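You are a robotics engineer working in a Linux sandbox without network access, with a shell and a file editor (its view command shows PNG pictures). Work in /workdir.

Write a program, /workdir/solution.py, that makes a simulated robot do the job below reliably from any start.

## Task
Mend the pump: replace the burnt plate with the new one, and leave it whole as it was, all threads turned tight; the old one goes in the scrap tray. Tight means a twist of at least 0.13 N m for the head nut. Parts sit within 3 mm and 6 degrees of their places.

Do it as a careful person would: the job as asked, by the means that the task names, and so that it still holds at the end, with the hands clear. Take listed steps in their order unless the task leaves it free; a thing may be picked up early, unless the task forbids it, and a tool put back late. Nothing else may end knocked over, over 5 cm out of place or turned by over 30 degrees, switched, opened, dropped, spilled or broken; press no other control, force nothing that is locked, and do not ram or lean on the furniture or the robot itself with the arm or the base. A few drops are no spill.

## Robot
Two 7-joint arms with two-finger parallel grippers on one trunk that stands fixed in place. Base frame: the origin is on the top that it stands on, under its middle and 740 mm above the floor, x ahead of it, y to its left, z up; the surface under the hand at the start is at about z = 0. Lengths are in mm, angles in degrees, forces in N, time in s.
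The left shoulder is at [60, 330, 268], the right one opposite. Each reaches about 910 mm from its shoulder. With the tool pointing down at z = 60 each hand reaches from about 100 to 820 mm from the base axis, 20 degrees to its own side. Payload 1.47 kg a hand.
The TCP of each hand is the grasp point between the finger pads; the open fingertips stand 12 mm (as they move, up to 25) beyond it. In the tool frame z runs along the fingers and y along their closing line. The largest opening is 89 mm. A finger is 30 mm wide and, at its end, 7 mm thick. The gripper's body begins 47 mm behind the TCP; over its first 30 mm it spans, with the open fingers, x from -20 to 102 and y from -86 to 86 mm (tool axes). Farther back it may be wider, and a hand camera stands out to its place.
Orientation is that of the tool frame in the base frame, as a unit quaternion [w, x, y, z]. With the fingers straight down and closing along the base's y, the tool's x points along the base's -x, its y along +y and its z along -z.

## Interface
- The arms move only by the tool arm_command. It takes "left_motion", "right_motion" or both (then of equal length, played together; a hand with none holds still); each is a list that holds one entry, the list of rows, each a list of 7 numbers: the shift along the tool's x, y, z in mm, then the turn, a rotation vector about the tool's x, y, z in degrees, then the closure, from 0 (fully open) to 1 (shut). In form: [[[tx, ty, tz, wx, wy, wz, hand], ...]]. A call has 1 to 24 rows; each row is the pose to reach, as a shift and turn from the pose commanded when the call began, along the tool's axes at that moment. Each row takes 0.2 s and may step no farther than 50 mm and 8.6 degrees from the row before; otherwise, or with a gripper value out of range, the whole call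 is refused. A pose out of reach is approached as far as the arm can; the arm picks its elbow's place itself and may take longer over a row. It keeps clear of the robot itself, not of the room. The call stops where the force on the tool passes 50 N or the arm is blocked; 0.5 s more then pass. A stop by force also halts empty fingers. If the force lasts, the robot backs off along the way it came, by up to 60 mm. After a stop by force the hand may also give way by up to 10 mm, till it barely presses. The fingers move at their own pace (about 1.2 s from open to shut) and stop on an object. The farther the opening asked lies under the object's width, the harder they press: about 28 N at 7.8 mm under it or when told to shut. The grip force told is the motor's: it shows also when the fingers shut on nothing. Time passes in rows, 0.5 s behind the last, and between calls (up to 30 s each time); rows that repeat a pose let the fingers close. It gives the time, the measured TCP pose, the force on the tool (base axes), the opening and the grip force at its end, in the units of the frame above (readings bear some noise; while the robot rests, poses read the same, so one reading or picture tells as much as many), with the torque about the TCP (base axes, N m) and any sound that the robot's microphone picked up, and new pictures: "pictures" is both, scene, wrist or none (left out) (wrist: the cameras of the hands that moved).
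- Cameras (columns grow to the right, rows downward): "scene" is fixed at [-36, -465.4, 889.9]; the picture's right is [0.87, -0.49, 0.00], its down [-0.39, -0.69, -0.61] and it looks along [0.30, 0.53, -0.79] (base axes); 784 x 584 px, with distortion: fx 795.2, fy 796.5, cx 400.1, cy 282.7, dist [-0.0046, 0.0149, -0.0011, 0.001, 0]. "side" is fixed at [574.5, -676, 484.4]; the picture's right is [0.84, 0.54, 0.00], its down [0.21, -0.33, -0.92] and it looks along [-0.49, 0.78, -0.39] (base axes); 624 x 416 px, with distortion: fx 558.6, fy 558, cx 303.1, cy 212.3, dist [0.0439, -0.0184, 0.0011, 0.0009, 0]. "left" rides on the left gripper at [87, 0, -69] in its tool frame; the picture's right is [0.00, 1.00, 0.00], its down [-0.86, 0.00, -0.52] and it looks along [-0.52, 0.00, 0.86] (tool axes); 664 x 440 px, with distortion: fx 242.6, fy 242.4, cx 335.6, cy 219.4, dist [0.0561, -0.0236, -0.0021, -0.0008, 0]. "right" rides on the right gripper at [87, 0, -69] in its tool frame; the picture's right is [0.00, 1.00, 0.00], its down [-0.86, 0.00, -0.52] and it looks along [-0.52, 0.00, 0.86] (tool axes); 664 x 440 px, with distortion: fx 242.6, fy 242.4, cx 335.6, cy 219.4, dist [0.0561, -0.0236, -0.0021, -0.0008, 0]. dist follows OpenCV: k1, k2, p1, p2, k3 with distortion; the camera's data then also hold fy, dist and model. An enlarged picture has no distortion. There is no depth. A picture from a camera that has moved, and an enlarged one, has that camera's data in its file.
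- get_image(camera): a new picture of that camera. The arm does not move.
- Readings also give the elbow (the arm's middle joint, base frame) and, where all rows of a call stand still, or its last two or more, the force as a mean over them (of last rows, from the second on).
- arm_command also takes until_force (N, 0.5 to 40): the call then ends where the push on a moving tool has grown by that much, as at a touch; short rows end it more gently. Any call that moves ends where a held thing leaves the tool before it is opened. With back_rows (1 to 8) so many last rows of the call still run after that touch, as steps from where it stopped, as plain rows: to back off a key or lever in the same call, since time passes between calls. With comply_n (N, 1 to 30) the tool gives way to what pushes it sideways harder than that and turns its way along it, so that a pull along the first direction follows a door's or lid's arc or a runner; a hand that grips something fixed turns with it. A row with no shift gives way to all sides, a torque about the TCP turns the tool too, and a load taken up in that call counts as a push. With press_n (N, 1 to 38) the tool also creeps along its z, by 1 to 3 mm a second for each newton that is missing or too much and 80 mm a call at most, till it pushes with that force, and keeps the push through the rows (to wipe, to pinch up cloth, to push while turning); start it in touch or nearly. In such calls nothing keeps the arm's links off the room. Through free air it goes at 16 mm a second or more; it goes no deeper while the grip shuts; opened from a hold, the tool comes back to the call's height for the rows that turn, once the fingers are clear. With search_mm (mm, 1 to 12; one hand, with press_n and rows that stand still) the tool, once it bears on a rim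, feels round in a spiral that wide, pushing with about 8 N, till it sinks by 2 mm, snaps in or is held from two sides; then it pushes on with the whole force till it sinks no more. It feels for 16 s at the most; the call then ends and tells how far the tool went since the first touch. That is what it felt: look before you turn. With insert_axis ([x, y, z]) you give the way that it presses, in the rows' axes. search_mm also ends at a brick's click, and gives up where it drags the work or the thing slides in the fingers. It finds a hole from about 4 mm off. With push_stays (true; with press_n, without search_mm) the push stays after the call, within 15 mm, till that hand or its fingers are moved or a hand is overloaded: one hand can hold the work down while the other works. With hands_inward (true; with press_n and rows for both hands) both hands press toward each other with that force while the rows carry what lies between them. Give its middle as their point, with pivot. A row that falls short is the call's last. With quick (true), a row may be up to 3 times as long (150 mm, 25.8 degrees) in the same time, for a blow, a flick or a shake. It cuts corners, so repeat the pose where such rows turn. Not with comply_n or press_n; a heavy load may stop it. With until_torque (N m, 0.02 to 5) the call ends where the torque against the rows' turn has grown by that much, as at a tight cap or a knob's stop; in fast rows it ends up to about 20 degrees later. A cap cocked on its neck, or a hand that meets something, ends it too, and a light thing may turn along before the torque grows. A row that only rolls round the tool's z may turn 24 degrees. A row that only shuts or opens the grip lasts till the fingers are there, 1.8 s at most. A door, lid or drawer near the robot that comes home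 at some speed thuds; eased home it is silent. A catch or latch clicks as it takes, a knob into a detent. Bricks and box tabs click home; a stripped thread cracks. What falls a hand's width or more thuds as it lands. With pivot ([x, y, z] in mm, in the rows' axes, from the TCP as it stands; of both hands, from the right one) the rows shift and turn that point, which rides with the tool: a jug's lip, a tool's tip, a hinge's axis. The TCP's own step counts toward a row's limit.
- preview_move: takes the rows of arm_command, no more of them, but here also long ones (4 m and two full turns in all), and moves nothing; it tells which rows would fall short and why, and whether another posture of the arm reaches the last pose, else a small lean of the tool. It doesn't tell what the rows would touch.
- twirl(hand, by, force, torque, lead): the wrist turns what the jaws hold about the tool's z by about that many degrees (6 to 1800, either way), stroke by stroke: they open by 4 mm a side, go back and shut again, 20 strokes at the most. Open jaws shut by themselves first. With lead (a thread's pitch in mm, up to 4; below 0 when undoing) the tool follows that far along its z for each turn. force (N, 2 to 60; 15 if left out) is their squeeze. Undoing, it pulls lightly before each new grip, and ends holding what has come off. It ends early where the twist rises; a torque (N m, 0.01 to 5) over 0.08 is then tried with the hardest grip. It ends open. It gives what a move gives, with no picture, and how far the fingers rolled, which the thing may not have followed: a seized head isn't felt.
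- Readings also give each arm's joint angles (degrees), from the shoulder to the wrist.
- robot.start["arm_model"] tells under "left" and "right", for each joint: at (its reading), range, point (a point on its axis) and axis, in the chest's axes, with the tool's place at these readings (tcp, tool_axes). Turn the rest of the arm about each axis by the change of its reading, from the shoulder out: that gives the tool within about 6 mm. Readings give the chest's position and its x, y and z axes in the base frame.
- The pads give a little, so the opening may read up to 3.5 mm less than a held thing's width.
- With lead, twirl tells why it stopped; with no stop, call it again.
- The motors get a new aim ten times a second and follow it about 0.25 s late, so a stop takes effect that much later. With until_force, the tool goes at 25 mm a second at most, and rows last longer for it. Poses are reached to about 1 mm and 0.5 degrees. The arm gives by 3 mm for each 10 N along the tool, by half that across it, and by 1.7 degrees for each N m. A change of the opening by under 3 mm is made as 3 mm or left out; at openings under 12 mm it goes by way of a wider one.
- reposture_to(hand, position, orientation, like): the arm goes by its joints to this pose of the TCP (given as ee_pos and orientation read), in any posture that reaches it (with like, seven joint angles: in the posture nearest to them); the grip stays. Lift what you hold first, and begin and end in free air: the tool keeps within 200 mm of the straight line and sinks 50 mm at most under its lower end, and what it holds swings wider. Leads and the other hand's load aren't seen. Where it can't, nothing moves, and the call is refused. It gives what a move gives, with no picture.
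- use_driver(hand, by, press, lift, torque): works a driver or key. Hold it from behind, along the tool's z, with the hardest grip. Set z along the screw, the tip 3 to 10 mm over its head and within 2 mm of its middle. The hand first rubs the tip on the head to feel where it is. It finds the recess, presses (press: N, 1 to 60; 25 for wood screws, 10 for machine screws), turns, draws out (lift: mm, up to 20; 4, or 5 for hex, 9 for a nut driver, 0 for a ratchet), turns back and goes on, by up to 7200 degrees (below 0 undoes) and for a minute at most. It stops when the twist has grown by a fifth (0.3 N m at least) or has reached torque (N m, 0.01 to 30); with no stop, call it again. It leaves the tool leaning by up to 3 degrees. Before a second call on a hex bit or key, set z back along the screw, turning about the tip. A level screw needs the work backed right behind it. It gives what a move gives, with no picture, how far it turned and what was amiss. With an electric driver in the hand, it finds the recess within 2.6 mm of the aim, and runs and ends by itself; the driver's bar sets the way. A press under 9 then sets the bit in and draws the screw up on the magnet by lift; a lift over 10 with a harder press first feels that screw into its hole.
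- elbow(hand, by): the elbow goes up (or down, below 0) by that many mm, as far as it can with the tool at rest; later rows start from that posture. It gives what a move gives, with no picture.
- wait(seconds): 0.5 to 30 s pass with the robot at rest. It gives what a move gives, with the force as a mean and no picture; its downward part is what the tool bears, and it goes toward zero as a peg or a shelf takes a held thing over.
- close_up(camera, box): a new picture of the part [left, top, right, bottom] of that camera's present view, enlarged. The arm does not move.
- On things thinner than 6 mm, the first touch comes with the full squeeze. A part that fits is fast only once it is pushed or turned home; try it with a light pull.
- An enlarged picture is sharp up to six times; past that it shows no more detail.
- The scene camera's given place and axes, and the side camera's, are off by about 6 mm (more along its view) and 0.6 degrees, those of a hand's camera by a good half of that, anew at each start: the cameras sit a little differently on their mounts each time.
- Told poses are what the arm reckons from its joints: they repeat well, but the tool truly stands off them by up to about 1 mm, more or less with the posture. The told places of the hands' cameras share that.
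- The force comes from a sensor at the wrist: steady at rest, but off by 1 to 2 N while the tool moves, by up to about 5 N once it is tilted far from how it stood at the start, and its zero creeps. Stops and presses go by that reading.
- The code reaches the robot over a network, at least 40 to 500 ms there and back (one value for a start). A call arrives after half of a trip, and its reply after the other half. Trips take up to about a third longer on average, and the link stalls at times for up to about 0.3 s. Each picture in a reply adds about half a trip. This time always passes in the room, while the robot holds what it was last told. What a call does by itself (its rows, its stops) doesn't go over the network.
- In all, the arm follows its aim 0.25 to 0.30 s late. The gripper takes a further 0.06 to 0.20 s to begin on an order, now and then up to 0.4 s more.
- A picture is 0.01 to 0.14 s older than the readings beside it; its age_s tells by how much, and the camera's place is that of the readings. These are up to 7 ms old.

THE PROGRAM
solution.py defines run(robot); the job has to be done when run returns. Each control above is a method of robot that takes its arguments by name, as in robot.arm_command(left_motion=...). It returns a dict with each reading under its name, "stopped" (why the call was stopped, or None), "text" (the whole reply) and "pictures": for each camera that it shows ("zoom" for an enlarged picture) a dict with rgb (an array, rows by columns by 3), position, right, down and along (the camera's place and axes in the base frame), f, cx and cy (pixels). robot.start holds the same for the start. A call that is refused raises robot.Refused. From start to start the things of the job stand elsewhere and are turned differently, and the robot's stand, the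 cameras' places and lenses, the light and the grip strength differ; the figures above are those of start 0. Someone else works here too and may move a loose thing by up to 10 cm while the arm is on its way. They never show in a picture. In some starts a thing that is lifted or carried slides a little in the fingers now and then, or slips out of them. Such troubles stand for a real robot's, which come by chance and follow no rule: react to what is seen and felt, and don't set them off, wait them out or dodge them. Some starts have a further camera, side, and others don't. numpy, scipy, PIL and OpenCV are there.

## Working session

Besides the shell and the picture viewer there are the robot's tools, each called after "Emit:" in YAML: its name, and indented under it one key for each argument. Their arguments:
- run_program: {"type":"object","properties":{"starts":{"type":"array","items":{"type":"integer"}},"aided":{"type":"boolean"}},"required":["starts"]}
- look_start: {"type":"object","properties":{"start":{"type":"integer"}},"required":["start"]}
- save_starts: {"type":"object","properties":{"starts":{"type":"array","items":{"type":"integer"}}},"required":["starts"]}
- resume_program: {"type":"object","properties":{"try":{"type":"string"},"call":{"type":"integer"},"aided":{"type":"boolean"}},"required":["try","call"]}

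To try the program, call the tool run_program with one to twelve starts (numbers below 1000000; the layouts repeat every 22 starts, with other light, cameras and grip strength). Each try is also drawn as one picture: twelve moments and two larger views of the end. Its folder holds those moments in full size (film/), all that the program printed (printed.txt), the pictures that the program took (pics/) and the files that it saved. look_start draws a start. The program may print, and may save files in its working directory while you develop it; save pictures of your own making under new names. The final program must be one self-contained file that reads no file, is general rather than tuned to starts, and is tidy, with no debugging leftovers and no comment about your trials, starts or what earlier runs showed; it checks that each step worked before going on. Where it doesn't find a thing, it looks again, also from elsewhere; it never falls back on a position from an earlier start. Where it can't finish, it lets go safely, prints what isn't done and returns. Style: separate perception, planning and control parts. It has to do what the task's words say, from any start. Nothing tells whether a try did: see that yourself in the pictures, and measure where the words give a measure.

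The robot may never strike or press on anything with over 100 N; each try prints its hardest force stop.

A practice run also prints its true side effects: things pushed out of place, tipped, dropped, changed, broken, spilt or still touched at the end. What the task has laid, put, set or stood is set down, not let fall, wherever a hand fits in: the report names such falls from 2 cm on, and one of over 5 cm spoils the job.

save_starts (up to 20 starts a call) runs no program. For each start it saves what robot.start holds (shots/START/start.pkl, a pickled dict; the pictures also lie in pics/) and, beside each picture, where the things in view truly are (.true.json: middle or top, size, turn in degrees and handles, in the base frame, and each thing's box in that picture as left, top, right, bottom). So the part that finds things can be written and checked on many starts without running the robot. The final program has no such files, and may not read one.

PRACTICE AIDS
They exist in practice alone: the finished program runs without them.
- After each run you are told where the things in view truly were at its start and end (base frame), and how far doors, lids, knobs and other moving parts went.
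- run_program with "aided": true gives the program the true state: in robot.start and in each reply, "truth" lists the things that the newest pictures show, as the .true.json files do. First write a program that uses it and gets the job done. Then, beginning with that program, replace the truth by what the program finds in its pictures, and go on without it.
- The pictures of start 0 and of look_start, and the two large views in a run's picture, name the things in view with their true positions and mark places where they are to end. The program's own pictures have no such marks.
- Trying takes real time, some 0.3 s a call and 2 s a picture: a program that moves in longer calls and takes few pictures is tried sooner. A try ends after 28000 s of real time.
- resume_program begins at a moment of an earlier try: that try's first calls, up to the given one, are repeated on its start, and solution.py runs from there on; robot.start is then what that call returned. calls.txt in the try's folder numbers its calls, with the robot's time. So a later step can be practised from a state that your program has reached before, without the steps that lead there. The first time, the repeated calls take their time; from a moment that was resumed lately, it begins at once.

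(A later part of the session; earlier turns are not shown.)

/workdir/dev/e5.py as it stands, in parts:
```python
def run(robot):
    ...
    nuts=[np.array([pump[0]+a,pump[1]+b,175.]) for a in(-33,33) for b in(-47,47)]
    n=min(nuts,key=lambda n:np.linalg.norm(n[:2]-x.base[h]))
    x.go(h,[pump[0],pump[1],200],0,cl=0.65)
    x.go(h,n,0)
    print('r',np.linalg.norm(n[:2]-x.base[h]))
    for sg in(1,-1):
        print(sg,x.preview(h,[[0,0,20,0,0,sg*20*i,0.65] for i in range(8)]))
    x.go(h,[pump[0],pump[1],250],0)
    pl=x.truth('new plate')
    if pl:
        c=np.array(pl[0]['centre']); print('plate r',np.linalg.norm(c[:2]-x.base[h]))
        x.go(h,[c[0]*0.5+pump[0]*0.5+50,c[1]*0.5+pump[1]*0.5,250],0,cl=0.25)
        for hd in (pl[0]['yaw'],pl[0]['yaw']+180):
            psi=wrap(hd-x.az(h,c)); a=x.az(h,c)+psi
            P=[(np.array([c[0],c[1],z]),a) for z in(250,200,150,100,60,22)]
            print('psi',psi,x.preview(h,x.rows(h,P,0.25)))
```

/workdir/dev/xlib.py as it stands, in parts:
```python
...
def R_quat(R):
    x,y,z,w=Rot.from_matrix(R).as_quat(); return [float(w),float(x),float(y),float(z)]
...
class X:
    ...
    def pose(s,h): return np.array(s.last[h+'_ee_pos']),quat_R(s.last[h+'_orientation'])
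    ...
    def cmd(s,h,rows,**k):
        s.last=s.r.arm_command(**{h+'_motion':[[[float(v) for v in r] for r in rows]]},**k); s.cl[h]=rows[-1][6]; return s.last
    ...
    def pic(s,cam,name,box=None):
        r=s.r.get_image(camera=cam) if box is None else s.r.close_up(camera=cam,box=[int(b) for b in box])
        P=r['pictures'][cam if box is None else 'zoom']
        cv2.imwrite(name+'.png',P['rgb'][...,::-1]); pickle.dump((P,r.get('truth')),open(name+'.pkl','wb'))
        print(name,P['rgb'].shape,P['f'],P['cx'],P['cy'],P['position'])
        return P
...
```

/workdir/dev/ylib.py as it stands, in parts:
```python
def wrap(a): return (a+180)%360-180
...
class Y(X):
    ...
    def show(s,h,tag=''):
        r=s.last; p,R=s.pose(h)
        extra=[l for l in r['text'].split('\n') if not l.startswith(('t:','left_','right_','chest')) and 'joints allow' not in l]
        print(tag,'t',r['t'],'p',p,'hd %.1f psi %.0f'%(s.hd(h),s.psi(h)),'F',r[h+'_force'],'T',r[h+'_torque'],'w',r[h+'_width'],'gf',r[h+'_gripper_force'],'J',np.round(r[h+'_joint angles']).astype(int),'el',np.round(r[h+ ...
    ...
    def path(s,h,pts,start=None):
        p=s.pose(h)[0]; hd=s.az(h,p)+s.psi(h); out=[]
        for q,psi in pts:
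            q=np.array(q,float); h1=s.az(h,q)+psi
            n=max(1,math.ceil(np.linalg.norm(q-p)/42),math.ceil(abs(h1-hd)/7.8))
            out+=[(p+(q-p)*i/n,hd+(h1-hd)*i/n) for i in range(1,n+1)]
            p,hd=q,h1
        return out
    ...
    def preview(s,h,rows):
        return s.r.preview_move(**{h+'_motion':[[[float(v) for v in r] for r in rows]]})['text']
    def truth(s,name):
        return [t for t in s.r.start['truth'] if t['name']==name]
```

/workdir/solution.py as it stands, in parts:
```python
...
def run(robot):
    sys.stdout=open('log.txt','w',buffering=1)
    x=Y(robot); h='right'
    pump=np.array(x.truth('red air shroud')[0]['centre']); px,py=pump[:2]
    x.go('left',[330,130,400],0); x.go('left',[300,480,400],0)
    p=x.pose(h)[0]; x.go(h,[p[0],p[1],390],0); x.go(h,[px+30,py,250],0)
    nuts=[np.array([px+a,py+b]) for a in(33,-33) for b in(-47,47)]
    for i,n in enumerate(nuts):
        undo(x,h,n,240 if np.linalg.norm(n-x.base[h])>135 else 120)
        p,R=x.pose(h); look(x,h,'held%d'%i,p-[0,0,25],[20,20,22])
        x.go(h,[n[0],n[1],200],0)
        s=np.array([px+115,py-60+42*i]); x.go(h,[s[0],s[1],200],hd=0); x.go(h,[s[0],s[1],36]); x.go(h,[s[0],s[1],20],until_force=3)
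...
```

View /workdir/view/a.png

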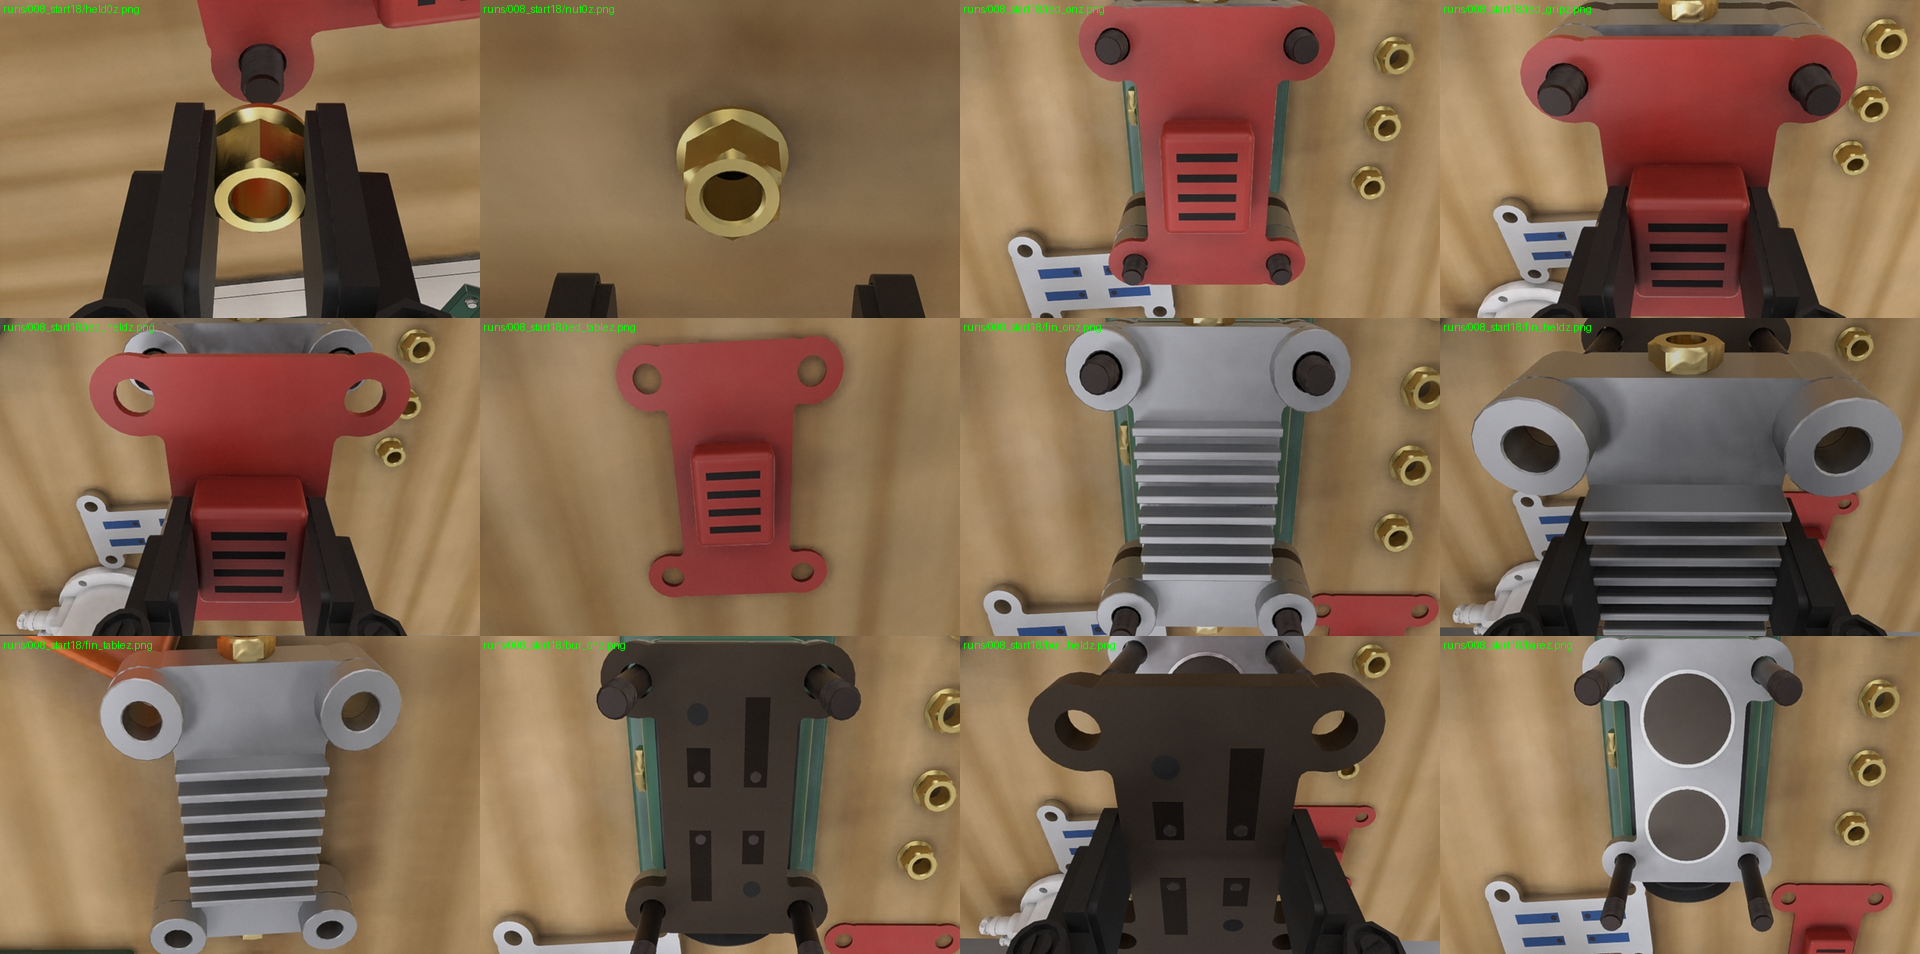

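```bash
cd /workdir && cat > dev/kin0.py <<'E'
import pickle,numpy as np,math
from scipy.spatial.transform import Rotation as Rot
np.set_printoptions(precision=1, suppress=True, linewidth=200)
def rod(a,t):
    K=np.array([[0,-a[2],a[1]],[a[2],0,-a[0]],[-a[1],a[0],0]]); return np.eye(3)+math.sin(t)*K+(1-math.cos(t))*K@K
class Kin:
    def __init__(s,st,h):
        m=st['arm_model'][h]; s.m=m
        s.C=np.array(st['chest axes']).T; s.c=np.array(st['chest position'])
        J=m['joints'] if 'joints' in m else m
        s.at=np.array([j['at'] for j in J]); s.rng=np.array([j['range'] for j in J])
        s.pt=np.array([j['point'] for j in J])@s.C.T+s.c; s.ax=np.array([j['axis'] for j in J])@s.C.T
        s.ax/=np.linalg.norm(s.ax,axis=1)[:,None]
        s.tcp=s.C@np.array(m['tcp'])+s.c; s.R=s.C@np.array(m['tool_axes']).T
    def fk(s,q):
        R=np.eye(3);t=np.zeros(3);P=[];A=[];T=[]
        for i in range(7):
            P.append(R@s.pt[i]+t);A.append(R@s.ax[i])
            r=rod(s.ax[i],math.radians(q[i]-s.at[i])); t=t+R@(s.pt[i]-r@s.pt[i]); R=R@r; T.append((R,t))
        return R@s.tcp+t,R@s.R,np.array(P),np.array(A),T
E
python3 - <<'E'
import sys; sys.path.insert(0,'/workdir/dev')
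import pickle
st=pickle.load(open('/workdir/shots/0/start.pkl','rb'))
print(st['arm_model']['right']); print([k for k in st])
from kin0 import *
for h in('right','left'):
    k=Kin(st,h); p,R,P,A,T=k.fk(np.zeros(7)); print(h,p);print(np.round(R,2)); print(np.c_[P,A*10])
    print(k.fk(st[h+'_joint angles'])[0],st[h+'_ee_pos'])
E
```

```text
{'at': [75.5, -41.13, -41.35, 120.72, -25.79, 92.23, -139.14], 'range': [[-175.0, 175.0], [-116.0, 118.0], [-175.0, 175.0], [-3.0, 181.0], [-175.0, 175.0], [-95.0, 178.0], [-175.0, 175.0]], 'point': [[60.0, -330.0, 0.0], [60.0, -330.0, 0.0], [11.7, -516.6, 220.7], [52.8, -496.5, 246.7], [331.6, -299.9, 329.9], [331.6, -299.9, 329.9], [389.1, -250.2, 233.0]], 'axis': [[0.0, 0.0, 1.0], [-0.9681, 0.2504, 0.0], [-0.1647, -0.6368, 0.7533], [-0.6021, 0.6698, 0.4346], [0.7557, 0.6537, 0.0396], [-0.6542, 0.7563, -0.0001], [0.0006, 0.0004, -1.0]], 'slides': [False, False, False, False, False, False, False], 'tcp': [389.2, -250.1, 83.2], 'tool_axes': [[-1.0, -0.0001, -0.0006], [-0.0001, 1.0, 0.0004], [0.0006, 0.0004, -1.0]]}
['stopped', 'text', 't', 'left_ee_pos', 'left_orientation', 'left_force', 'left_torque', 'left_width', 'left_gripper_force', 'left_joint angles', 'left_elbow', 'right_ee_pos', 'right_orientation', 'right_force', 'right_torque', 'right_width', 'right_gripper_force', 'right_joint angles', 'right_elbow', 'chest position', 'chest axes', 'pictures', 'arm_model']Traceback (most recent call last):
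  File "<stdin>", line 7, in <module>
  File "/workdir/dev/kin0.py", line 11, in __init__
    s.at=np.array([j['at'] for j in J]); s.rng=np.array([j['range'] for j in J])
                   ~^^^^^^
TypeError: string indices must be integers, not 'str'
```

```bash
cd /workdir && python3 - <<'E'
import re
s=open('dev/kin0.py').read()
a=s.index("        J=m['joints']"); b=s.index("        s.ax/=")
s=s[:a]+"""        s.at=np.array(m['at']); s.rng=np.array(m['range'])
        s.pt=np.array(m['point'])@s.C.T+s.c; s.ax=np.array(m['axis'])@s.C.T
"""+s[b:]
open('dev/kin0.py','w').write(s)
E
python3 - <<'E'
import sys; sys.path.insert(0,'/workdir/dev')
import pickle
from kin0 import *
for n in (0,7):
  st=pickle.load(open(f'/workdir/shots/{n}/start.pkl','rb'))
  for h in('right','left'):
    k=Kin(st,h); p,R,P,A,T=k.fk(np.zeros(7)); print(h,p);print(np.round(R,2)); print(np.c_[P,A*10])
    print(k.fk(st[h+'_joint angles'])[0],st[h+'_ee_pos'],st[h+'_elbow'],k.fk(st[h+'_joint angles'])[2][3])
E
```

```text
right [ -40.9 -330.2 1150.2]
[[-1. -0.  0.]
 [ 0. -1.  0.]
 [ 0.  0.  1.]]
[[  59.8 -330.2  267.9    0.     0.    10. ]
 [  59.8 -330.2  267.9    0.    10.     0. ]
 [  59.8 -330.2  560.9    0.    -0.    10. ]
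 [ 112.4 -330.2  560.9    0.    10.     0. ]
 [  35.  -330.2  903.4    0.     0.    10. ]
 [  35.  -330.2  903.4    0.    10.    -0. ]
 [ -40.9 -330.2 1000.4    0.     0.    10. ]]
[ 389.3 -250.6  351. ] [389.1, -250.3, 351.2] [53.0, -496.9, 515.1] [  52.6 -496.6  514.7]
left [ -41.1  329.9 1150.1]
[[-1. -0. -0.]
 [ 0. -1.  0.]
 [-0.  0.  1.]]
[[  60.   329.8  267.9    0.     0.   -10. ]
 [  60.   329.8  267.9    0.    10.     0. ]
 [  60.   329.8  560.9    0.     0.   -10. ]
 [ 112.5  329.7  560.9    0.    10.    -0. ]
 [  35.   329.8  903.3   -0.    -0.   -10. ]
 [  35.   329.8  903.3    0.    10.    -0. ]
 [ -41.1  329.9 1000.3    0.    -0.   -10. ]]
[382.6  84.2 382.4] [382.7, 84.1, 382.1] [51.0, 344.2, 565.0] [ 50.9 344.2 565.1]
right [ -41.  -329.9 1150.2]
[[-1.  0. -0.]
 [-0. -1. -0.]
 [-0. -0.  1.]]
[[  60.  -329.9  267.9    0.     0.    10. ]
 [  60.  -329.9  267.9    0.    10.     0. ]
 [  59.9 -329.9  560.9   -0.     0.    10. ]
 [ 112.5 -329.9  560.9   -0.    10.     0. ]
 [  35.  -329.9  903.4   -0.    -0.    10. ]
 [  35.  -329.9  903.4   -0.    10.     0. ]
 [ -41.  -329.9 1000.4   -0.    -0.    10. ]]
[  67.9 -730.2  324.1] [68.3, -730.3, 324.3] [57.9, -303.0, 564.1] [  57.9 -303.3  564.4]
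left [ -41.   330.  1150.2]
[[-1.  0. -0.]
 [-0. -1.  0.]
 [-0.  0.  1.]]
[[  60.   330.1  267.9    0.     0.   -10. ]
 [  60.   330.1  267.9    0.    10.     0. ]
 [  60.   330.1  560.9    0.    -0.   -10. ]
 [ 112.5  330.1  561.    -0.    10.    -0. ]
 [  35.   330.2  903.5    0.     0.   -10. ]
 [  35.   330.2  903.5   -0.    10.    -0. ]
 [ -41.   330.1 1000.4    0.    -0.   -10. ]]
[316.5 -51.2 369.9] [316.4, -51.2, 370.1] [80.1, 299.8, 563.1] [ 79.9 299.4 563.4]
```

```bash
cd /workdir && cat > dev/kin1.py <<'E'
import sys; sys.path.insert(0,'/workdir/dev')
from kin0 import *
def frame(hd): return Rot.from_euler('z',hd,degrees=True).as_matrix()@np.diag([1.,-1,-1])
def ik(k,p,R,q0,w=None,fix=None,it=200):
    q=np.array(q0,float)
    for i in range(it):
        pp,RR,P,A,T=k.fk(q)
        e=np.r_[p-pp,200*Rot.from_matrix(R@RR.T).as_rotvec()]
        if np.linalg.norm(e)<0.02: return q
        J=np.vstack([np.cross(A,pp-P).T,200*A.T])
        if fix is not None: J[:,fix]=0
        dq=np.degrees(J.T@np.linalg.solve(J@J.T+25*np.eye(6),e)); m=np.abs(dq).max()
        q+=dq*min(1,10/m)
    return None
def manifold(k,p,R,q0,n=400,step=2.0):
    out=[]; q=ik(k,p,R,q0); prev=None
    if q is None: return out
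    for i in range(n):
        pp,RR,P,A,T=k.fk(q); J=np.vstack([np.cross(A,pp-P).T,200*A.T]); v=np.linalg.svd(J)[2][-1]
        if prev is not None and v@prev<0: v=-v
        prev=v; out.append(q.copy()); q=ik(k,p,R,q+v*step)
        if q is None: break
    return out
E
python3 - <<'E'
import sys; sys.path.insert(0,'/workdir/dev')
from kin1 import *
st=pickle.load(open(f'/workdir/shots/0/start.pkl','rb')); k=Kin(st,'right')
for r,z in((124,155),(141,155),(157,155),(128,23),(165,23),(200,23),(215,23)):
    p=np.array([60+r,-330,z]); print('r',r,'z',z)
    q=ik(k,p,frame(0),[0,-40,0,165,0,60,0]); print(' normal',q, None if q is None else k.fk(q)[2][3])
    for j5 in (30,60,90,120,150,170,180):
        best=None
        for seed in ([0,-10,0,150,j5,-50,0],[-30,-30,30,160,j5,-50,0],[30,-30,-30,160,j5,50,0],[-30,-30,30,160,j5,50,0],[30,-30,-30,160,j5,-50,0]):
            q=ik(k,p,frame(0),seed,fix=4)
            if q is None: continue
            el=k.fk(q)[2][3]
            if q[3]<200 and (best is None or el[2]>best[1][2]): best=(q,el)
        print('   J5',j5,best and best[0],best and best[1])
E
```

```text
r 124 z 155
 normal [  0.1 -90.1   0.1 179.4   0.   90.8   0.1] [-233.4 -330.4  319.8]
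   J5 30 [-37.1 -99.6  29.7 177.   30.  102.2 -35.6] [-160.9 -130.5  264. ]
   J5 60 None None
   J5 90 None None
   J5 120 None None
   J5 150 [  67.4  -52.1  -35.2  164.   150.   -65.7 -122.7] [   9.  -531.1  481.7]
   J5 170 [  23.9  -36.4  -13.9  160.7  170.   -55.3 -161.7] [ -56.7 -395.5  534. ]
   J5 180 [  0.1 -34.6   0.  160.3 180.  -54.3 180.1] [ -63.3 -330.3  539. ]
r 141 z 155
 normal [  0.1 -82.3   0.1 178.1   0.   84.2   0.1] [-223.5 -330.4  359.5]
   J5 30 [-34.  -91.   29.9 176.   30.   94.4 -32. ] [-169.  -144.   308.5]
   J5 60 None None
   J5 90 None None
   J5 120 None None
   J5 150 [  65.4  -46.7  -37.6  160.8  150.   -62.7 -127.7] [  12.  -511.5  499.2]
   J5 170 [  24.1  -32.1  -15.3  157.9  170.   -53.7 -163. ] [ -37.4 -388.7  543.2]
   J5 180 [  0.1 -30.3   0.  157.5 180.  -52.7 180.1] [ -42.5 -330.3  547.5]
r 157 z 155
 normal [  0.1 -75.1   0.1 176.6   0.   78.5   0.1] [-210.  -330.3  393.9]
   J5 30 [-32.5 -83.4  30.2 174.7  30.   88.  -29.8] [-167.  -154.2  346.7]
   J5 60 None None
   J5 90 None None
   J5 120 None None
   J5 150 [  65.1  -42.4  -40.3  157.9  150.   -60.6 -131.2] [  19.8 -496.7  511.4]
   J5 170 [  24.9  -28.3  -16.9  155.1  170.   -52.5 -164. ] [ -19.5 -383.7  549.8]
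   J5 180 [  0.1 -26.4   0.  154.8 180.  -51.6 180.1] [ -23.6 -330.3  553.7]
r 128 z 23
 normal None None
   J5 30 None None
   J5 60 None None
   J5 90 [101.5 -92.2 -90.  180.9  90.  -92.2 -77.6] [ 169.7 -606.7  256.5]
   J5 120 [ 88.6 -35.4 -64.1 176.6 120.  -37.  -96.5] [ 103.2 -482.3  520.1]
   J5 150 [  64.   -14.9  -48.4  170.1  150.   -22.6 -135.5] [  76.8 -384.9  560.1]
   J5 170 [  29.7   -8.4  -24.2  167.7  170.   -20.2 -164.9] [  74.4 -346.6  564.8]
   J5 180 [  0.1  -7.4   0.  167.4 180.  -20.  180.1] [  74.3 -330.1  565.3]
r 165 z 23
 normal [  0.1 -41.5   0.1 190.2   0.1  31.3   0.1] [ -94.9 -330.3  522.3]
   J5 30 [ -7.4 -41.7  24.5 189.2  30.   33.5 -14.3] [ -95.3 -288.1  518.5]
   J5 60 [-23.  -48.2  54.9 186.4  60.   44.8 -30.4] [-106.  -213.1  485.7]
   J5 90 [103.2 -91.9 -89.8 173.2  90.  -91.9 -83.6] [ 177.9 -603.3  258.6]
   J5 120 [  95.6  -31.7  -75.5  168.8  120.   -36.  -103. ] [ 124.3 -467.5  524.1]
   J5 150 [  86.6  -11.9  -74.3  162.7  150.   -23.4 -139.4] [ 107.6 -379.5  557.6]
   J5 170 [  72.7   -3.9  -68.3  160.5  170.   -21.2 -166.3] [ 106.3 -345.1  561.6]
   J5 180 [  0.   -1.2   0.1 160.3 180.  -20.9 180.1] [ 106.2 -330.1  562. ]
r 200 z 23
 normal [  0.1 -26.1   0.1 182.9   0.   23.2   0.1] [ -21.8 -330.2  554.2]
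   J5 30 [-15.5 -27.2  28.2 181.8  30.   25.6 -17.5] [ -22.7 -281.5  549.8]
   J5 60 [-38.3 -37.1  61.6 178.6  60.   37.8 -36.3] [ -34.8 -196.6  516.6]
   J5 90 [105.6 -91.5 -89.6 165.8  90.  -91.5 -88.6] [ 189.2 -598.2  260.8]
   J5 120 [ 104.   -31.7  -86.3  161.5  120.   -37.2 -107.6] [ 147.  -464.   519.1]
   J5 150 [ 111.3  -12.4 -100.7  155.7  150.   -25.  -142. ] [ 134.2 -379.   552. ]
   J5 170 [ 138.9   -5.5 -135.2  153.6  170.   -22.8 -167.2] [ 133.2 -345.1  556. ]
   J5 180 [ 180.1   -4.1 -180.   153.4  180.   -22.5  180.1] [ 133.2 -330.1  556.4]
r 215 z 23
 normal [  0.1 -21.5   0.1 180.    0.   21.6   0. ] [   1.1 -330.2  559.8]
   J5 30 [-19.9 -23.1  31.4 178.8  30.   24.1 -18.4] [   0.1 -279.4  555.1]
   J5 60 [-44.7 -34.6  65.6 175.5  60.   36.6 -37.9] [ -11.9 -191.7  521.5]
   J5 90 [106.8 -91.3 -89.6 162.6  90.  -91.4 -90.6] [ 194.7 -595.6  261.6]
   J5 120 [ 107.4  -32.3  -90.4  158.3  120.   -38.1 -109.3] [ 156.8 -464.3  515.4]
   J5 150 [ 119.8  -13.4 -109.8  152.7  150.   -25.8 -143. ] [ 145.  -379.5  548.9]
   J5 170 [ -29.8    7.3   33.4  150.6  170.   -23.6 -167.5] [ 144.1 -345.2  553. ]
   J5 180 [ 180.1   -6.3 -180.   150.4  180.   -23.4  180.1] [ 144.  -330.1  553.5]
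```

```bash
cd /workdir && cat > dev/e7.py <<'E'
import sys
def cw(w): return 1-w/89.
def hop(x,k,h,q,tag='hop'):
    p,R=k.fk(q)[:2]
    try:
        x.last=x.r.reposture_to(hand=h,position=[float(v) for v in p],orientation=R_quat(R),like=[float(v) for v in q]); print('   want',np.round(q).astype(int),np.round(p)); x.show(h,tag)
    except x.r.Refused as e: print('REFUSED',np.round(q),np.round(p),e)
def hops(x,k,h,q,step=45):
    q0=np.array(x.last[h+'_joint angles']); n=math.ceil(np.abs(q-q0).max()/step)
    for i in range(1,n+1): hop(x,k,h,q0+(q-q0)*i/n)
def flip_ik(k,p,hd,j5):
    az=math.degrees(math.atan2(p[1]+330,p[0]-60)); s=np.sign(j5)
    return ik(k,np.array(p,float),frame(hd),[az+50*s,-30,-30*s,160,j5,-50,-135*s-wrap(hd-az)],fix=4)
def rel(x,h,d=(0,0,0),roll=0,w=None,**kw):
    n=max(1,math.ceil(np.linalg.norm(d)/30),math.ceil(abs(roll)/24)); c=x.cl[h] if w is None else cw(w)
    x.cmd(h,[list(np.array(d)*i/n)+[0,0,roll*i/n,c] for i in range(1,n+1)],**kw); x.show(h,'rel')
def run(robot):
    sys.stdout=open('log.txt','w',buffering=1)
    x=Y(robot); h='right'; k=Kin(robot.start,h); kl=Kin(robot.start,'left')
    px,py=x.truth('red air shroud')[0]['centre'][:2]
    hops(x,kl,'left',ik(kl,np.array([60,700.,420]),frame(90),[-90,0,0,100,0,80,0],fix=2),step=200)
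    n=min([np.array([px+a,py+b]) for a in(33,-33) for b in(-47,47)],key=lambda n:np.linalg.norm(n-x.base[h]))
    az=x.az(h,n)
    hops(x,k,h,np.array([az,-25,0,120,0,85,0.]),step=200)
    q=flip_ik(k,[n[0],n[1],230],az,155); print('flip',q)
    q1=q.copy(); q1[3]-=25
    hops(x,k,h,q1); hops(x,k,h,q); x.pic('scene','flip')
    hops(x,k,h,flip_ik(k,[n[0],n[1],190],az-100,155))
    rel(x,h,w=30); rel(x,h,(0,0,30),until_force=5); 
    for i in range(3): rel(x,h,roll=-120); rel(x,h,roll=120)
    x.pic('scene','flip2'); x.pic(h,'flip2h')
    rel(x,h,(0,0,-70))
    pl=[t for c in('scene',h) for t in robot.get_image(camera=c)['truth']+robot.start['truth'] if t['name']=='new plate']
    if py<-400:
        t=x.truth('scrap')[0]; c=t['top']; yaw=t['yaw']
    else: c=pl[0]['centre']; yaw=pl[0]['yaw']
    az=x.az(h,c); psi=(yaw-az+90)%180-90; j5=150 if psi<0 else -150
    print('plate',c,yaw,az,psi)
    if j5<0:
        q=np.array(x.last[h+'_joint angles']); q[3]-=25; hops(x,k,h,q)
        q=flip_ik(k,[c[0],c[1],230],az+psi,j5); q[3]-=25; hops(x,k,h,q)
    hops(x,k,h,flip_ik(k,[c[0],c[1],230],az+psi,j5)); rel(x,h,w=76)
    hops(x,k,h,flip_ik(k,[c[0],c[1],150],az+psi,j5)); x.pic(h,'pl150')
    rel(x,h,(0,0,60),until_force=5); rel(x,h,(0,0,60),until_force=5);x.pic('scene','flip3');x.pic(h,'flip3h')
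    rel(x,h,(0,0,-200))
E
cat dev/xlib.py dev/ylib.py dev/kin0.py > solution.py; grep -v "^import sys\|^from kin0" dev/kin1.py >> solution.py; cat dev/e7.py >> solution.py; python3 -c "import solution"
```

```text
(no output)
```

Emit:
run_program:
  starts: [21,18,7,10,6]
  aided: true

```text
start 21: the program ran to its end; ended at 63 s after 35 calls; force stops 0; side effects: none; picture: runs/009_start21/film.png
truly, at the start (base frame, mm): new plate middle [79.0, -189.0, 5.0], turned 48.0 degrees; finned cylinder head middle [200.0, -220.0, 106.0], turned -90.0 degrees; red air shroud middle [200.0, -220.0, 133.0], turned -90.0 degrees; head nut middle [167.0, -173.0, 133.0], turned -90.0 degrees; head nut middle [233.0, -173.0, 133.0], turned -90.0 degrees; head nut middle [167.0, -267.0, 133.0], turned -90.0 degrees; head nut middle [233.0, -267.0, 133.0], turned -90.0 degrees; burnt plate middle [200.0, -220.0, 85.0], turned -90.0 degrees; scrap top [251.0, 125.0, 4.0], turned -70.0 degrees; pump leaflet middle [528.0, -222.0, 133.0], turned -81.0 degrees
truly, at the end (base frame, mm): new plate middle [79.0, -189.0, 5.0], turned 48.0 degrees; finned cylinder head middle [200.0, -220.0, 106.0], turned -90.0 degrees; red air shroud middle [200.0, -220.0, 133.0], turned -90.0 degrees; head nut middle [167.0, -173.0, 133.0], turned -90.0 degrees; head nut middle [233.0, -173.0, 133.0], turned -90.0 degrees; head nut middle [167.0, -267.0, 133.0], turned -90.0 degrees; head nut middle [233.0, -267.0, 133.0], turned -90.0 degrees; burnt plate middle [200.0, -220.0, 85.0], turned -90.0 degrees; scrap top [251.0, 125.0, 4.0], turned -70.0 degrees; scrap tray middle [251.0, 125.0, 11.0], turned -70.0 degrees
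truly, parts that move: window handle turns from 0 (shut) to 90 (open) degrees: 0 at the start, 0 to 0 on the way, 0 at the end; window sash turns from 0 (shut) to 80 (open) degrees: 0 at the start, 0 to 0 on the way, 0 at the end

start 18: the program ran to its end; ended at 42 s after 33 calls; force stops 0; side effects: none; picture: runs/009_start18/film.png
truly, at the start (base frame, mm): new plate middle [113.0, -213.0, 5.0], turned -176.0 degrees; finned cylinder head middle [200.0, -70.0, 106.0], turned -90.0 degrees; red air shroud middle [200.0, -70.0, 133.0], turned -90.0 degrees; head nut middle [167.0, -23.0, 133.0], turned -90.0 degrees; head nut middle [233.0, -23.0, 133.0], turned -90.0 degrees; head nut middle [167.0, -117.0, 133.0], turned -90.0 degrees; head nut middle [233.0, -117.0, 133.0], turned -90.0 degrees; burnt plate middle [200.0, -70.0, 85.0], turned -90.0 degrees; scrap top [258.0, 245.0, 4.0], turned -116.0 degrees; pump leaflet middle [571.0, -38.0, 133.0], turned -89.0 degrees; scrap tray middle [258.0, 245.0, 11.0], turned -116.0 degrees
truly, at the end (base frame, mm): new plate middle [113.0, -213.0, 5.0], turned -176.0 degrees; finned cylinder head middle [200.0, -70.0, 106.0], turned -90.0 degrees; red air shroud middle [200.0, -70.0, 133.0], turned -90.0 degrees; head nut middle [167.0, -23.0, 133.0], turned -90.0 degrees; head nut middle [233.0, -23.0, 133.0], turned -90.0 degrees; head nut middle [167.0, -117.0, 133.0], turned -90.0 degrees; head nut middle [233.0, -117.0, 133.0], turned -90.0 degrees; burnt plate middle [200.0, -70.0, 85.0], turned -90.0 degrees; scrap top [258.0, 245.0, 4.0], turned -116.0 degrees; yellow dust plug middle [162.0, 601.0, 20.0], turned -90.0 degrees; green-banded check valve middle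 [217.0, 601.0, 35.0], turned -90.0 degrees; yellow dust plug middle [162.0, 547.0, 20.0], turned -90.0 degrees; red-handled valve middle [266.0, 601.0, 38.0], turned -90.0 degrees

start 7: the program ran to its end; ended at 71 s after 41 calls; force stops 0; side effects: none; picture: runs/009_start7/film.png
truly, at the start (base frame, mm): new plate middle [321.0, -645.0, 5.0], turned 104.0 degrees; finned cylinder head middle [200.0, -470.0, 106.0], turned -90.0 degrees; red air shroud middle [200.0, -470.0, 133.0], turned -90.0 degrees; head nut middle [167.0, -423.0, 133.0], turned -90.0 degrees; head nut middle [233.0, -423.0, 133.0], turned -90.0 degrees; head nut middle [167.0, -517.0, 133.0], turned -90.0 degrees; head nut middle [233.0, -517.0, 133.0], turned -90.0 degrees; burnt plate middle [200.0, -470.0, 85.0], turned -90.0 degrees; scrap top [182.0, -203.0, 4.0], turned -89.0 degrees; red-handled valve middle [265.0, 39.0, 38.0], turned -90.0 degrees; push-in gauge middle [217.0, 39.0, 32.0], turned -90.0 degrees; push-in coupler middle [272.0, 93.0, 40.0], turned -90.0 degrees; white flow valve middle [211.0, 93.0, 35.0], turned -90.0 degrees; bronze silencer middle [162.0, 39.0, 36.0], turned -90.0 degrees; push-in coupler middle [272.0, 147.0, 40.0], turned -90.0 degrees; pump leaflet middle [521.0, -257.0, 133.0], turned -106.0 degrees
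truly, at the end (base frame, mm): new plate middle [321.0, -645.0, 5.0], turned 104.0 degrees; finned cylinder head middle [200.0, -470.0, 106.0], turned -90.0 degrees; red air shroud middle [200.0, -470.0, 133.0], turned -90.0 degrees; head nut middle [167.0, -423.0, 133.0], turned -90.0 degrees; head nut middle [233.0, -423.0, 133.0], turned -90.0 degrees; head nut middle [167.0, -517.0, 133.0], turned -90.0 degrees; head nut middle [233.0, -517.0, 133.0], turned -90.0 degrees; burnt plate middle [200.0, -470.0, 85.0], turned -90.0 degrees; scrap top [182.0, -203.0, 4.0], turned -89.0 degrees; scrap tray middle [182.0, -203.0, 11.0], turned -89.0 degrees; push-in gauge middle [217.0, 39.0, 32.0], turned -90.0 degrees; bronze silencer middle [162.0, 39.0, 36.0], turned -90.0 degrees; red-handled valve middle [265.0, 39.0, 38.0], turned -90.0 degrees; white flow valve middle [211.0, 93.0, 35.0], turned -90.0 degrees; black end cap middle [162.0, 93.0, 23.0], turned -90.0 degrees; push-in coupler middle [272.0, 93.0, 40.0], turned -90.0 degrees

start 10: the program ran to its end; ended at 60 s after 41 calls; force stops 0; side effects: none; picture: runs/009_start10/film.png
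truly, at the start (base frame, mm): new plate middle [197.0, -367.0, 5.0], turned 64.0 degrees; finned cylinder head middle [250.0, -220.0, 106.0], turned -90.0 degrees; red air shroud middle [250.0, -220.0, 133.0], turned -90.0 degrees; head nut middle [217.0, -173.0, 133.0], turned -90.0 degrees; head nut middle [283.0, -173.0, 133.0], turned -90.0 degrees; head nut middle [217.0, -267.0, 133.0], turned -90.0 degrees; head nut middle [283.0, -267.0, 133.0], turned -90.0 degrees; burnt plate middle [250.0, -220.0, 85.0], turned -90.0 degrees; scrap top [228.0, 115.0, 4.0], turned -113.0 degrees; pump leaflet middle [546.0, -66.0, 133.0], turned -103.0 degrees; scrap tray middle [228.0, 115.0, 11.0], turned -113.0 degrees
truly, at the end (base frame, mm): new plate middle [197.0, -367.0, 5.0], turned 64.0 degrees; finned cylinder head middle [250.0, -220.0, 106.0], turned -90.0 degrees; red air shroud middle [250.0, -220.0, 133.0], turned -90.0 degrees; head nut middle [217.0, -173.0, 133.0], turned -90.0 degrees; head nut middle [283.0, -173.0, 133.0], turned -90.0 degrees; head nut middle [217.0, -267.0, 133.0], turned -90.0 degrees; head nut middle [283.0, -267.0, 133.0], turned -90.0 degrees; burnt plate middle [250.0, -220.0, 85.0], turned -90.0 degrees; scrap top [228.0, 115.0, 4.0], turned -113.0 degrees
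truly, parts that move: window sash turns from 0 (shut) to 80 (open) degrees: 0 at the start, 0 to 0 on the way, 0 at the end

start 6: the program ran to its end; ended at 63 s after 41 calls; force stops 0; side effects: none; picture: runs/009_start6/film.png
truly, at the start (base frame, mm): new plate middle [101.0, -196.0, 5.0], turned 127.0 degrees; finned cylinder head middle [200.0, -70.0, 106.0], turned -90.0 degrees; red air shroud middle [200.0, -70.0, 133.0], turned -90.0 degrees; head nut middle [167.0, -23.0, 133.0], turned -90.0 degrees; head nut middle [233.0, -23.0, 133.0], turned -90.0 degrees; head nut middle [167.0, -117.0, 133.0], turned -90.0 degrees; head nut middle [233.0, -117.0, 133.0], turned -90.0 degrees; burnt plate middle [200.0, -70.0, 85.0], turned -90.0 degrees; scrap top [83.0, 155.0, 4.0], turned -101.0 degrees; pump leaflet middle [573.0, -24.0, 133.0], turned -91.0 degrees
truly, at the end (base frame, mm): new plate middle [101.0, -196.0, 5.0], turned 127.0 degrees; finned cylinder head middle [200.0, -70.0, 106.0], turned -90.0 degrees; red air shroud middle [200.0, -70.0, 133.0], turned -90.0 degrees; head nut middle [167.0, -23.0, 133.0], turned -90.0 degrees; head nut middle [233.0, -23.0, 133.0], turned -90.0 degrees; head nut middle [167.0, -117.0, 133.0], turned -90.0 degrees; head nut middle [233.0, -117.0, 133.0], turned -90.0 degrees; burnt plate middle [200.0, -70.0, 85.0], turned -90.0 degrees; scrap top [83.0, 155.0, 4.0], turned -101.0 degrees
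```

```bash
cd /workdir && cut -c1-290 runs/009_start21/log.txt | sed 's/ F \[.*gf [0-9.]*//' ; for s in 18 7 10 6; do echo == $s; grep -n "REFUSED\|reach\|plate\|leant\|stop" runs/009_start$s/log.txt | cut -c1-420| sed 's/ F \[.*gf [0-9.]*//'; done
```

```text
   want [-90 -18   0 104   0  95   0] [ 60. 700. 420.]
hop t 4.6 p [ 59.9 699.9 419.4] hd 89.8 psi -0 J [-84 -18  -4 104  -1  94   1] el [ 52 288 563] 
   want [ 30 -25   0 120   0  85   0] [ 360. -154.  356.]
hop t 8.8 p [ 359.4 -153.7  355.9] hd 30.4 psi -0 J [ 31 -25   0 120   0  85   0] el [  -6 -369  556] 
flip [ 102.7  -57.1  -29.7  154.   155.   -80.3 -120.5]
   want [ 49 -33  -8 122  39  44 -30] [364.  18. 540.]
hop t 11.0 p [363.4  17.5 539.9] hd 36.1 psi -13 J [ 48 -33  -7 122  39  44 -30] el [ -13 -421  542] 
   want [ 67 -41 -15 125  78   2 -60] [415. -51. 658.]
hop t 13.0 p [414.5 -50.4 657.2] hd -43.4 psi -82 J [ 67 -41 -15 125  77   3 -60] el [  11 -478  522] 
   want [ 85 -49 -22 127 116 -39 -90] [ 421. -140.  506.]
hop t 15.2 p [ 421.2 -140.2  506.1] hd -33.5 psi -61 J [ 85 -50 -23 127 115 -39 -89] el [  65 -523  494] 
   want [ 103  -57  -30  129  155  -80 -121] [ 228. -209.  353.]
hop t 17.4 p [ 228.1 -209.1  353.3] hd 17.8 psi -18 J [ 103  -58  -29  129  154  -80 -120] el [ 136 -542  463] 
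   want [ 103  -57  -30  154  155  -80 -121] [ 167. -267.  230.]
hop t 19.1 p [ 166.5 -267.6  229.5] hd 30.6 psi 0 J [ 102  -57  -29  154  155  -80 -121] el [ 132 -541  465] 
flip (584, 784, 3) 697.8 400.1 282.7 [-373.4  347.7  802.8]
   want [ 99 -55 -30 156 155 -77 -90] [ 167. -267.  216.]
hop t 21.9 p [ 166.8 -267.1  215.8] hd -2.6 psi -33 J [ 98 -55 -30 156 155 -76 -91] el [ 115 -537  474] 
REFUSED [ 96. -54. -30. 157. 155. -74. -59.] [ 167. -267.  203.] it found no way there; nothing moved
REFUSED [ 94. -52. -30. 159. 155. -71. -28.] [ 167. -267.  190.] it found no way there; nothing moved
rel t 25.1 p [ 166.8 -267.   215.9] hd -2.5 psi -33 J [ 98 -55 -30 156 155 -76 -92] el [ 115 -537  474] 
rel t 28.3 p [ 167.4 -267.   186.5] hd -2.5 psi -33 J [  49  -39  -10  157  173  -62 -133] el [ -26 -444  529] 
rel t 29.6 p [ 167.2 -267.1  185.8] hd -2.5 psi -33 J [  49  -39  -10  157  173  -61 -133] el [ -26 -444  529] ["right hand out of reach, approached as far as the arm can: row 1 (row 1: the arm would meet the robot's body; short by 0.0 
rel t 31.1 p [ 167.  -267.1  186.9] hd -30.3 psi -61 J [  42  -38   -6  157  175  -61 -110] el [ -39 -429  531] ["right hand out of reach, approached as far as the arm can: row 2 (row 2: the arm would meet the robot's body; short by 0.0 mm
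rel t 32.5 p [ 167.1 -267.3  186.5] hd -3.6 psi -34 J [  53  -39  -12  157  171  -62 -128] el [ -18 -454  527] ["right hand out of reach, approached as far as the arm can: row 2 (row 2: the arm would meet the robot's body; short by 0.0 m
rel t 34.1 p [ 167.  -267.   186.2] hd -30.5 psi -61 J [  43  -38   -6  157  175  -61 -110] el [ -39 -429  531] ["right hand out of reach, approached as far as the arm can: row 2 (row 2: the arm would meet the robot's body; short by 0.
rel t 35.5 p [ 167.  -267.4  186.3] hd -3.7 psi -34 J [  54  -40  -12  157  171  -62 -128] el [ -18 -455  527] ["right hand out of reach, approached as far as the arm can: row 2 (row 2: the arm would meet the robot's body; short by 0.0 mm
rel t 37.1 p [ 167.  -267.2  186.3] hd -30.9 psi -61 J [  43  -38   -6  157  175  -61 -109] el [ -39 -429  531] ["right hand out of reach, approached as far as the arm can: row 2 (row 2: the arm would meet the robot's body; short by 0.0 m
flip2 (584, 784, 3) 697.8 400.1 282.7 [-373.4  347.7  802.8]
flip2h (440, 664, 3) 242.6 335.6 219.4 [ 241.9 -312.1  256.3]
rel t 40.0 p [ 166.9 -267.3  186.3] hd -30.6 psi -61 J [  43  -38   -6  157  175  -61 -109] el [ -39 -430  531] ["right hand out of reach, approached as far as the arm can: row 1 (row 1: the arm would meet the robot's body; short by 23.0
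plate [79.0, -189.0, 5.0] 48.0 82.32552048310606 -34.32552048310606
REFUSED [  83.  -45.  -16.  155.  167.  -68. -100.] [ 141. -242.  211.] it found no way there; nothing moved
   want [123 -52 -26 154 158 -75 -90] [ 116. -218.  226.]
hop t 45.0 p [ 115.7 -218.   225.8] hd 22.3 psi -41 J [122 -52 -25 154 159 -75 -91] el [ 184 -489  487] 
   want [163 -59 -35 152 150 -83 -80] [  79. -189.  230.]
hop t 47.0 p [  79.4 -188.5  229.7] hd 47.8 psi -34 J [160 -57 -34 152 151 -81 -83] el [ 279 -378  464] 
rel t 49.1 p [  79.5 -188.7  229.6] hd 48.0 psi -34 J [160 -57 -34 152 151 -81 -84] el [ 279 -379  464] 
   want [147 -45 -38 161 150 -61 -94] [  79. -189.  150.]
hop t 50.8 p [  78.6 -189.1  149.9] hd 48.0 psi -34 J [145 -44 -37 161 151 -60 -96] el [ 222 -404  507] 
pl150 (440, 664, 3) 242.6 335.6 219.4 [ 137.4 -124.3  220. ]
rel t 55.1 p [  79.2 -189.4   89.5] hd 48.2 psi -34 J [147 -35 -44 166 146 -46 -94] el [ 195 -374  529] 
rel t 58.6 p [  78.8 -189.5   29.5] hd 48.2 psi -34 J [156 -18 -56 169 144 -26 -94] el [ 137 -317  555] 
flip3 (584, 784, 3) 697.8 400.1 282.7 [-373.4  347.7  802.8]
flip3h (440, 664, 3) 242.6 335.6 219.4 [ 137.5 -124.8   99.6]
rel t 62.7 p [  78.9 -189.7  230.3] hd 48.2 psi -34 J [145 -49 -30 151 157 -75 -98] el [ 232 -418  494] 
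== 18
34:plate [113.0, -213.0, 5.0] -176.0 65.62987994612618 -61.62987994612618
35:REFUSED [153. -66. -33. 155. 150. -87. -44.] [ 113. -213.  230.] it found no way there; nothing moved
40:rel t 39.7 p [ 113.2 -213.3  117.2] hd 3.9 psi -62 J [129 -44 -38 167 148 -55 -65] el [ 194 -445  508] ["right hand out of reach, approached as far as the arm can: row 2 (row 2: the arm would meet the robot's body; short by 28.0 mm and 0.0 degrees)"]
41:rel t 40.5 p [ 113.2 -213.2  117.4] hd 3.9 psi -62 J [129 -44 -38 167 148 -55 -65] el [ 195 -445  508] ["right hand out of reach, approached as far as the arm can: row 1 (row 1: the arm would meet the robot's body; short by 30.0 mm and 0.0 degrees)"]
44:rel t 41.9 p [ 113.3 -212.9  173.3] hd 3.9 psi -62 J [129 -50 -33 160 153 -67 -66] el [ 206 -465  489] ["right hand out of reach, approached as far as the arm can: row 3 (row 3: the arm would meet the robot's body; short by 30.0 mm and 0.0 degrees)"]
== 7
19:REFUSED [ 22. -48. -32. 154. 155. -71. -64.] [ 168. -423.  203.] it found no way there; nothing moved
20:REFUSED [ 19. -47. -33. 156. 155. -68. -33.] [ 167. -423.  190.] it found no way there; nothing moved
32:plate [182.0, -203.0, 4.0] -89.0 46.15036306132966 44.84963693867036
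49:REFUSED [ -29.  -49.   40.  147. -150.  -77.   82.] [ 182. -203.  230.] it found no way there; nothing moved
58:rel t 70.3 p [ 181.7 -203.   163.6] hd 91.0 psi 45 J [ -19  -38   43  154 -151  -60   91] el [ -73 -247  521] ["right hand out of reach, approached as far as the arm can: row 5 (row 5: the arm would meet the robot's body; short by 9.0 mm and 0.0 degrees)"]
== 10
34:plate [197.0, -367.0, 5.0] 64.0 -15.113473059575968 79.11347305957597
51:REFUSED [ -96.  -59.   35.  153. -150.  -83.   35.] [ 197. -367.  230.] it found no way there; nothing moved
53:REFUSED [ -80.  -45.   38.  161. -150.  -61.   49.] [ 197. -367.  150.] it found no way there; nothing moved
== 6
34:plate [101.0, -196.0, 5.0] 127.0 72.98745319075597 54.01254680924404
51:REFUSED [  -9.  -60.   35.  153. -150.  -83.   59.] [ 101. -196.  230.] it found no way there; nothing moved
53:REFUSED [   8.  -46.   38.  161. -150.  -61.   74.] [ 101. -196.  150.] it found no way there; nothing moved
```

```bash
cd /workdir && sed -n '21,31p' runs/009_start7/log.txt | cut -c1-260| sed 's/ F \[.*gf [0-9.]*//'; sed -n 1,/^def\ run/p dev/e7.py | head -n -1 > dev/zlib.py; cat > dev/e8.py <<'E'
import re
def probe(x,h,z,w):
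    p,R=x.pose(h); out=[]
    for sg in(1,-1):
        rows=[[0,0,(p[2]-z)*i/4,0,0,0,cw(w)] for i in (1,2,3,4)]+[[0,0,p[2]-z,0,0,-sg*8*i,cw(w)] for i in range(1,20)]
        t=x.preview(h,rows); m=re.search(r'row (\d+): ([^;)]*)',t)
        out.append('ok' if 'every row' in t else (('desc' if int(m.group(1))<=4 else str(sg*8*(int(m.group(1))-5)))+':'+m.group(2)[-14:] if m else t[:200]))
        if not hasattr(x,'seen') and m: x.seen=1; print(t)
    return out
def run(robot):
    sys.stdout=open('log.txt','w',buffering=1)
    x=Y(robot); x.show=lambda *a:None; h='right'; k=Kin(robot.start,h); kl=Kin(robot.start,'left')
    px,py=x.truth('red air shroud')[0]['centre'][:2]
    hops(x,kl,'left',ik(kl,np.array([60,700.,420]),frame(90),[-90,0,0,100,0,80,0],fix=2),step=200)
    az={-220:30,-70:60,-470:-42,-170:0}[int(py)]
    hops(x,k,h,np.array([az,-25,0,120,0,85,0.]),step=200)
    P=lambda r,z: np.array([60+r*math.cos(math.radians(az)),-330+r*math.sin(math.radians(az)),z])
    for r in (240,225,210,198,185,170,157,141,125):
        q=ik(k,P(r,200),frame(az),[az,-40,0,160,0,70,0],fix=2); hops(x,k,h,q,step=200)
        print('N r',r,np.round(x.last[h+'_joint angles']),[(z,probe(x,h,z,30 if z>150 else 70)) for z in(154,103,23)])
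    hops(x,k,h,np.array([az,-25,0,120,0,85,0.]),step=200)
    q=flip_ik(k,P(200,200),az,160); q1=q.copy(); q1[3]-=25; hops(x,k,h,q1)
    for r in (210,198,185,170,157,141,125):
        hops(x,k,h,flip_ik(k,P(r,200),az,160),step=200)
        print('F r',r,np.round(x.last[h+'_joint angles']),[(z,probe(x,h,z,30 if z>150 else 70)) for z in(154,103,23)])
E
cat > dev/mk.sh <<'E'
cd /workdir; cat dev/xlib.py dev/ylib.py dev/kin0.py > solution.py; grep -v "^import sys\|^from kin0" dev/kin1.py >> solution.py; cat dev/zlib.py $1 >> solution.py; python3 -c "import solution"
E
sh dev/mk.sh dev/e8.py
```

```text
rel t 22.1 p [ 167.6 -423.3  216.5] hd -74.0 psi -33 J [ 26 -50 -33 153 154 -74 -95] el [-106 -441  489] 
rel t 24.3 p [ 168.  -423.1  186.7] hd -74.2 psi -33 J [ 26 -49 -35 157 152 -69 -95] el [-101 -441  492] 
rel t 26.3 p [ 167.8 -423.   186. ] hd 45.9 psi 87 J [  62  -79  -42  162  139  -92 -175] el [ -39 -595  362] 
rel t 28.2 p [ 168.  -422.5  186.1] hd -74.5 psi -34 J [ 25 -49 -35 157 152 -69 -94] el [-101 -439  494] 
rel t 30.3 p [ 168.3 -423.2  186.5] hd 46.0 psi 87 J [  62  -79  -42  162  139  -92 -175] el [ -39 -595  361] 
rel t 32.4 p [ 168.2 -422.5  186.3] hd -74.5 psi -34 J [ 25 -49 -35 157 152 -69 -94] el [-101 -440  493] 
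rel t 34.4 p [ 168.  -423.1  186.8] hd 46.0 psi 87 J [  62  -79  -42  162  139  -92 -175] el [ -39 -595  360] 
rel t 36.3 p [ 168.  -422.5  186.5] hd -74.4 psi -34 J [ 26 -49 -35 157 152 -69 -94] el [-101 -440  493] 
flip2 (584, 784, 3) 702.6 400.1 282.7 [  491.8 -1046.8   738.7]
flip2h (440, 664, 3) 242.6 335.6 219.4 [ 191.7 -506.9  256.3]
rel t 39.0 p [ 167.8 -422.6  257.1] hd -74.0 psi -33 J [ 27 -51 -30 147 157 -81 -95] el [-106 -443  488] 
```

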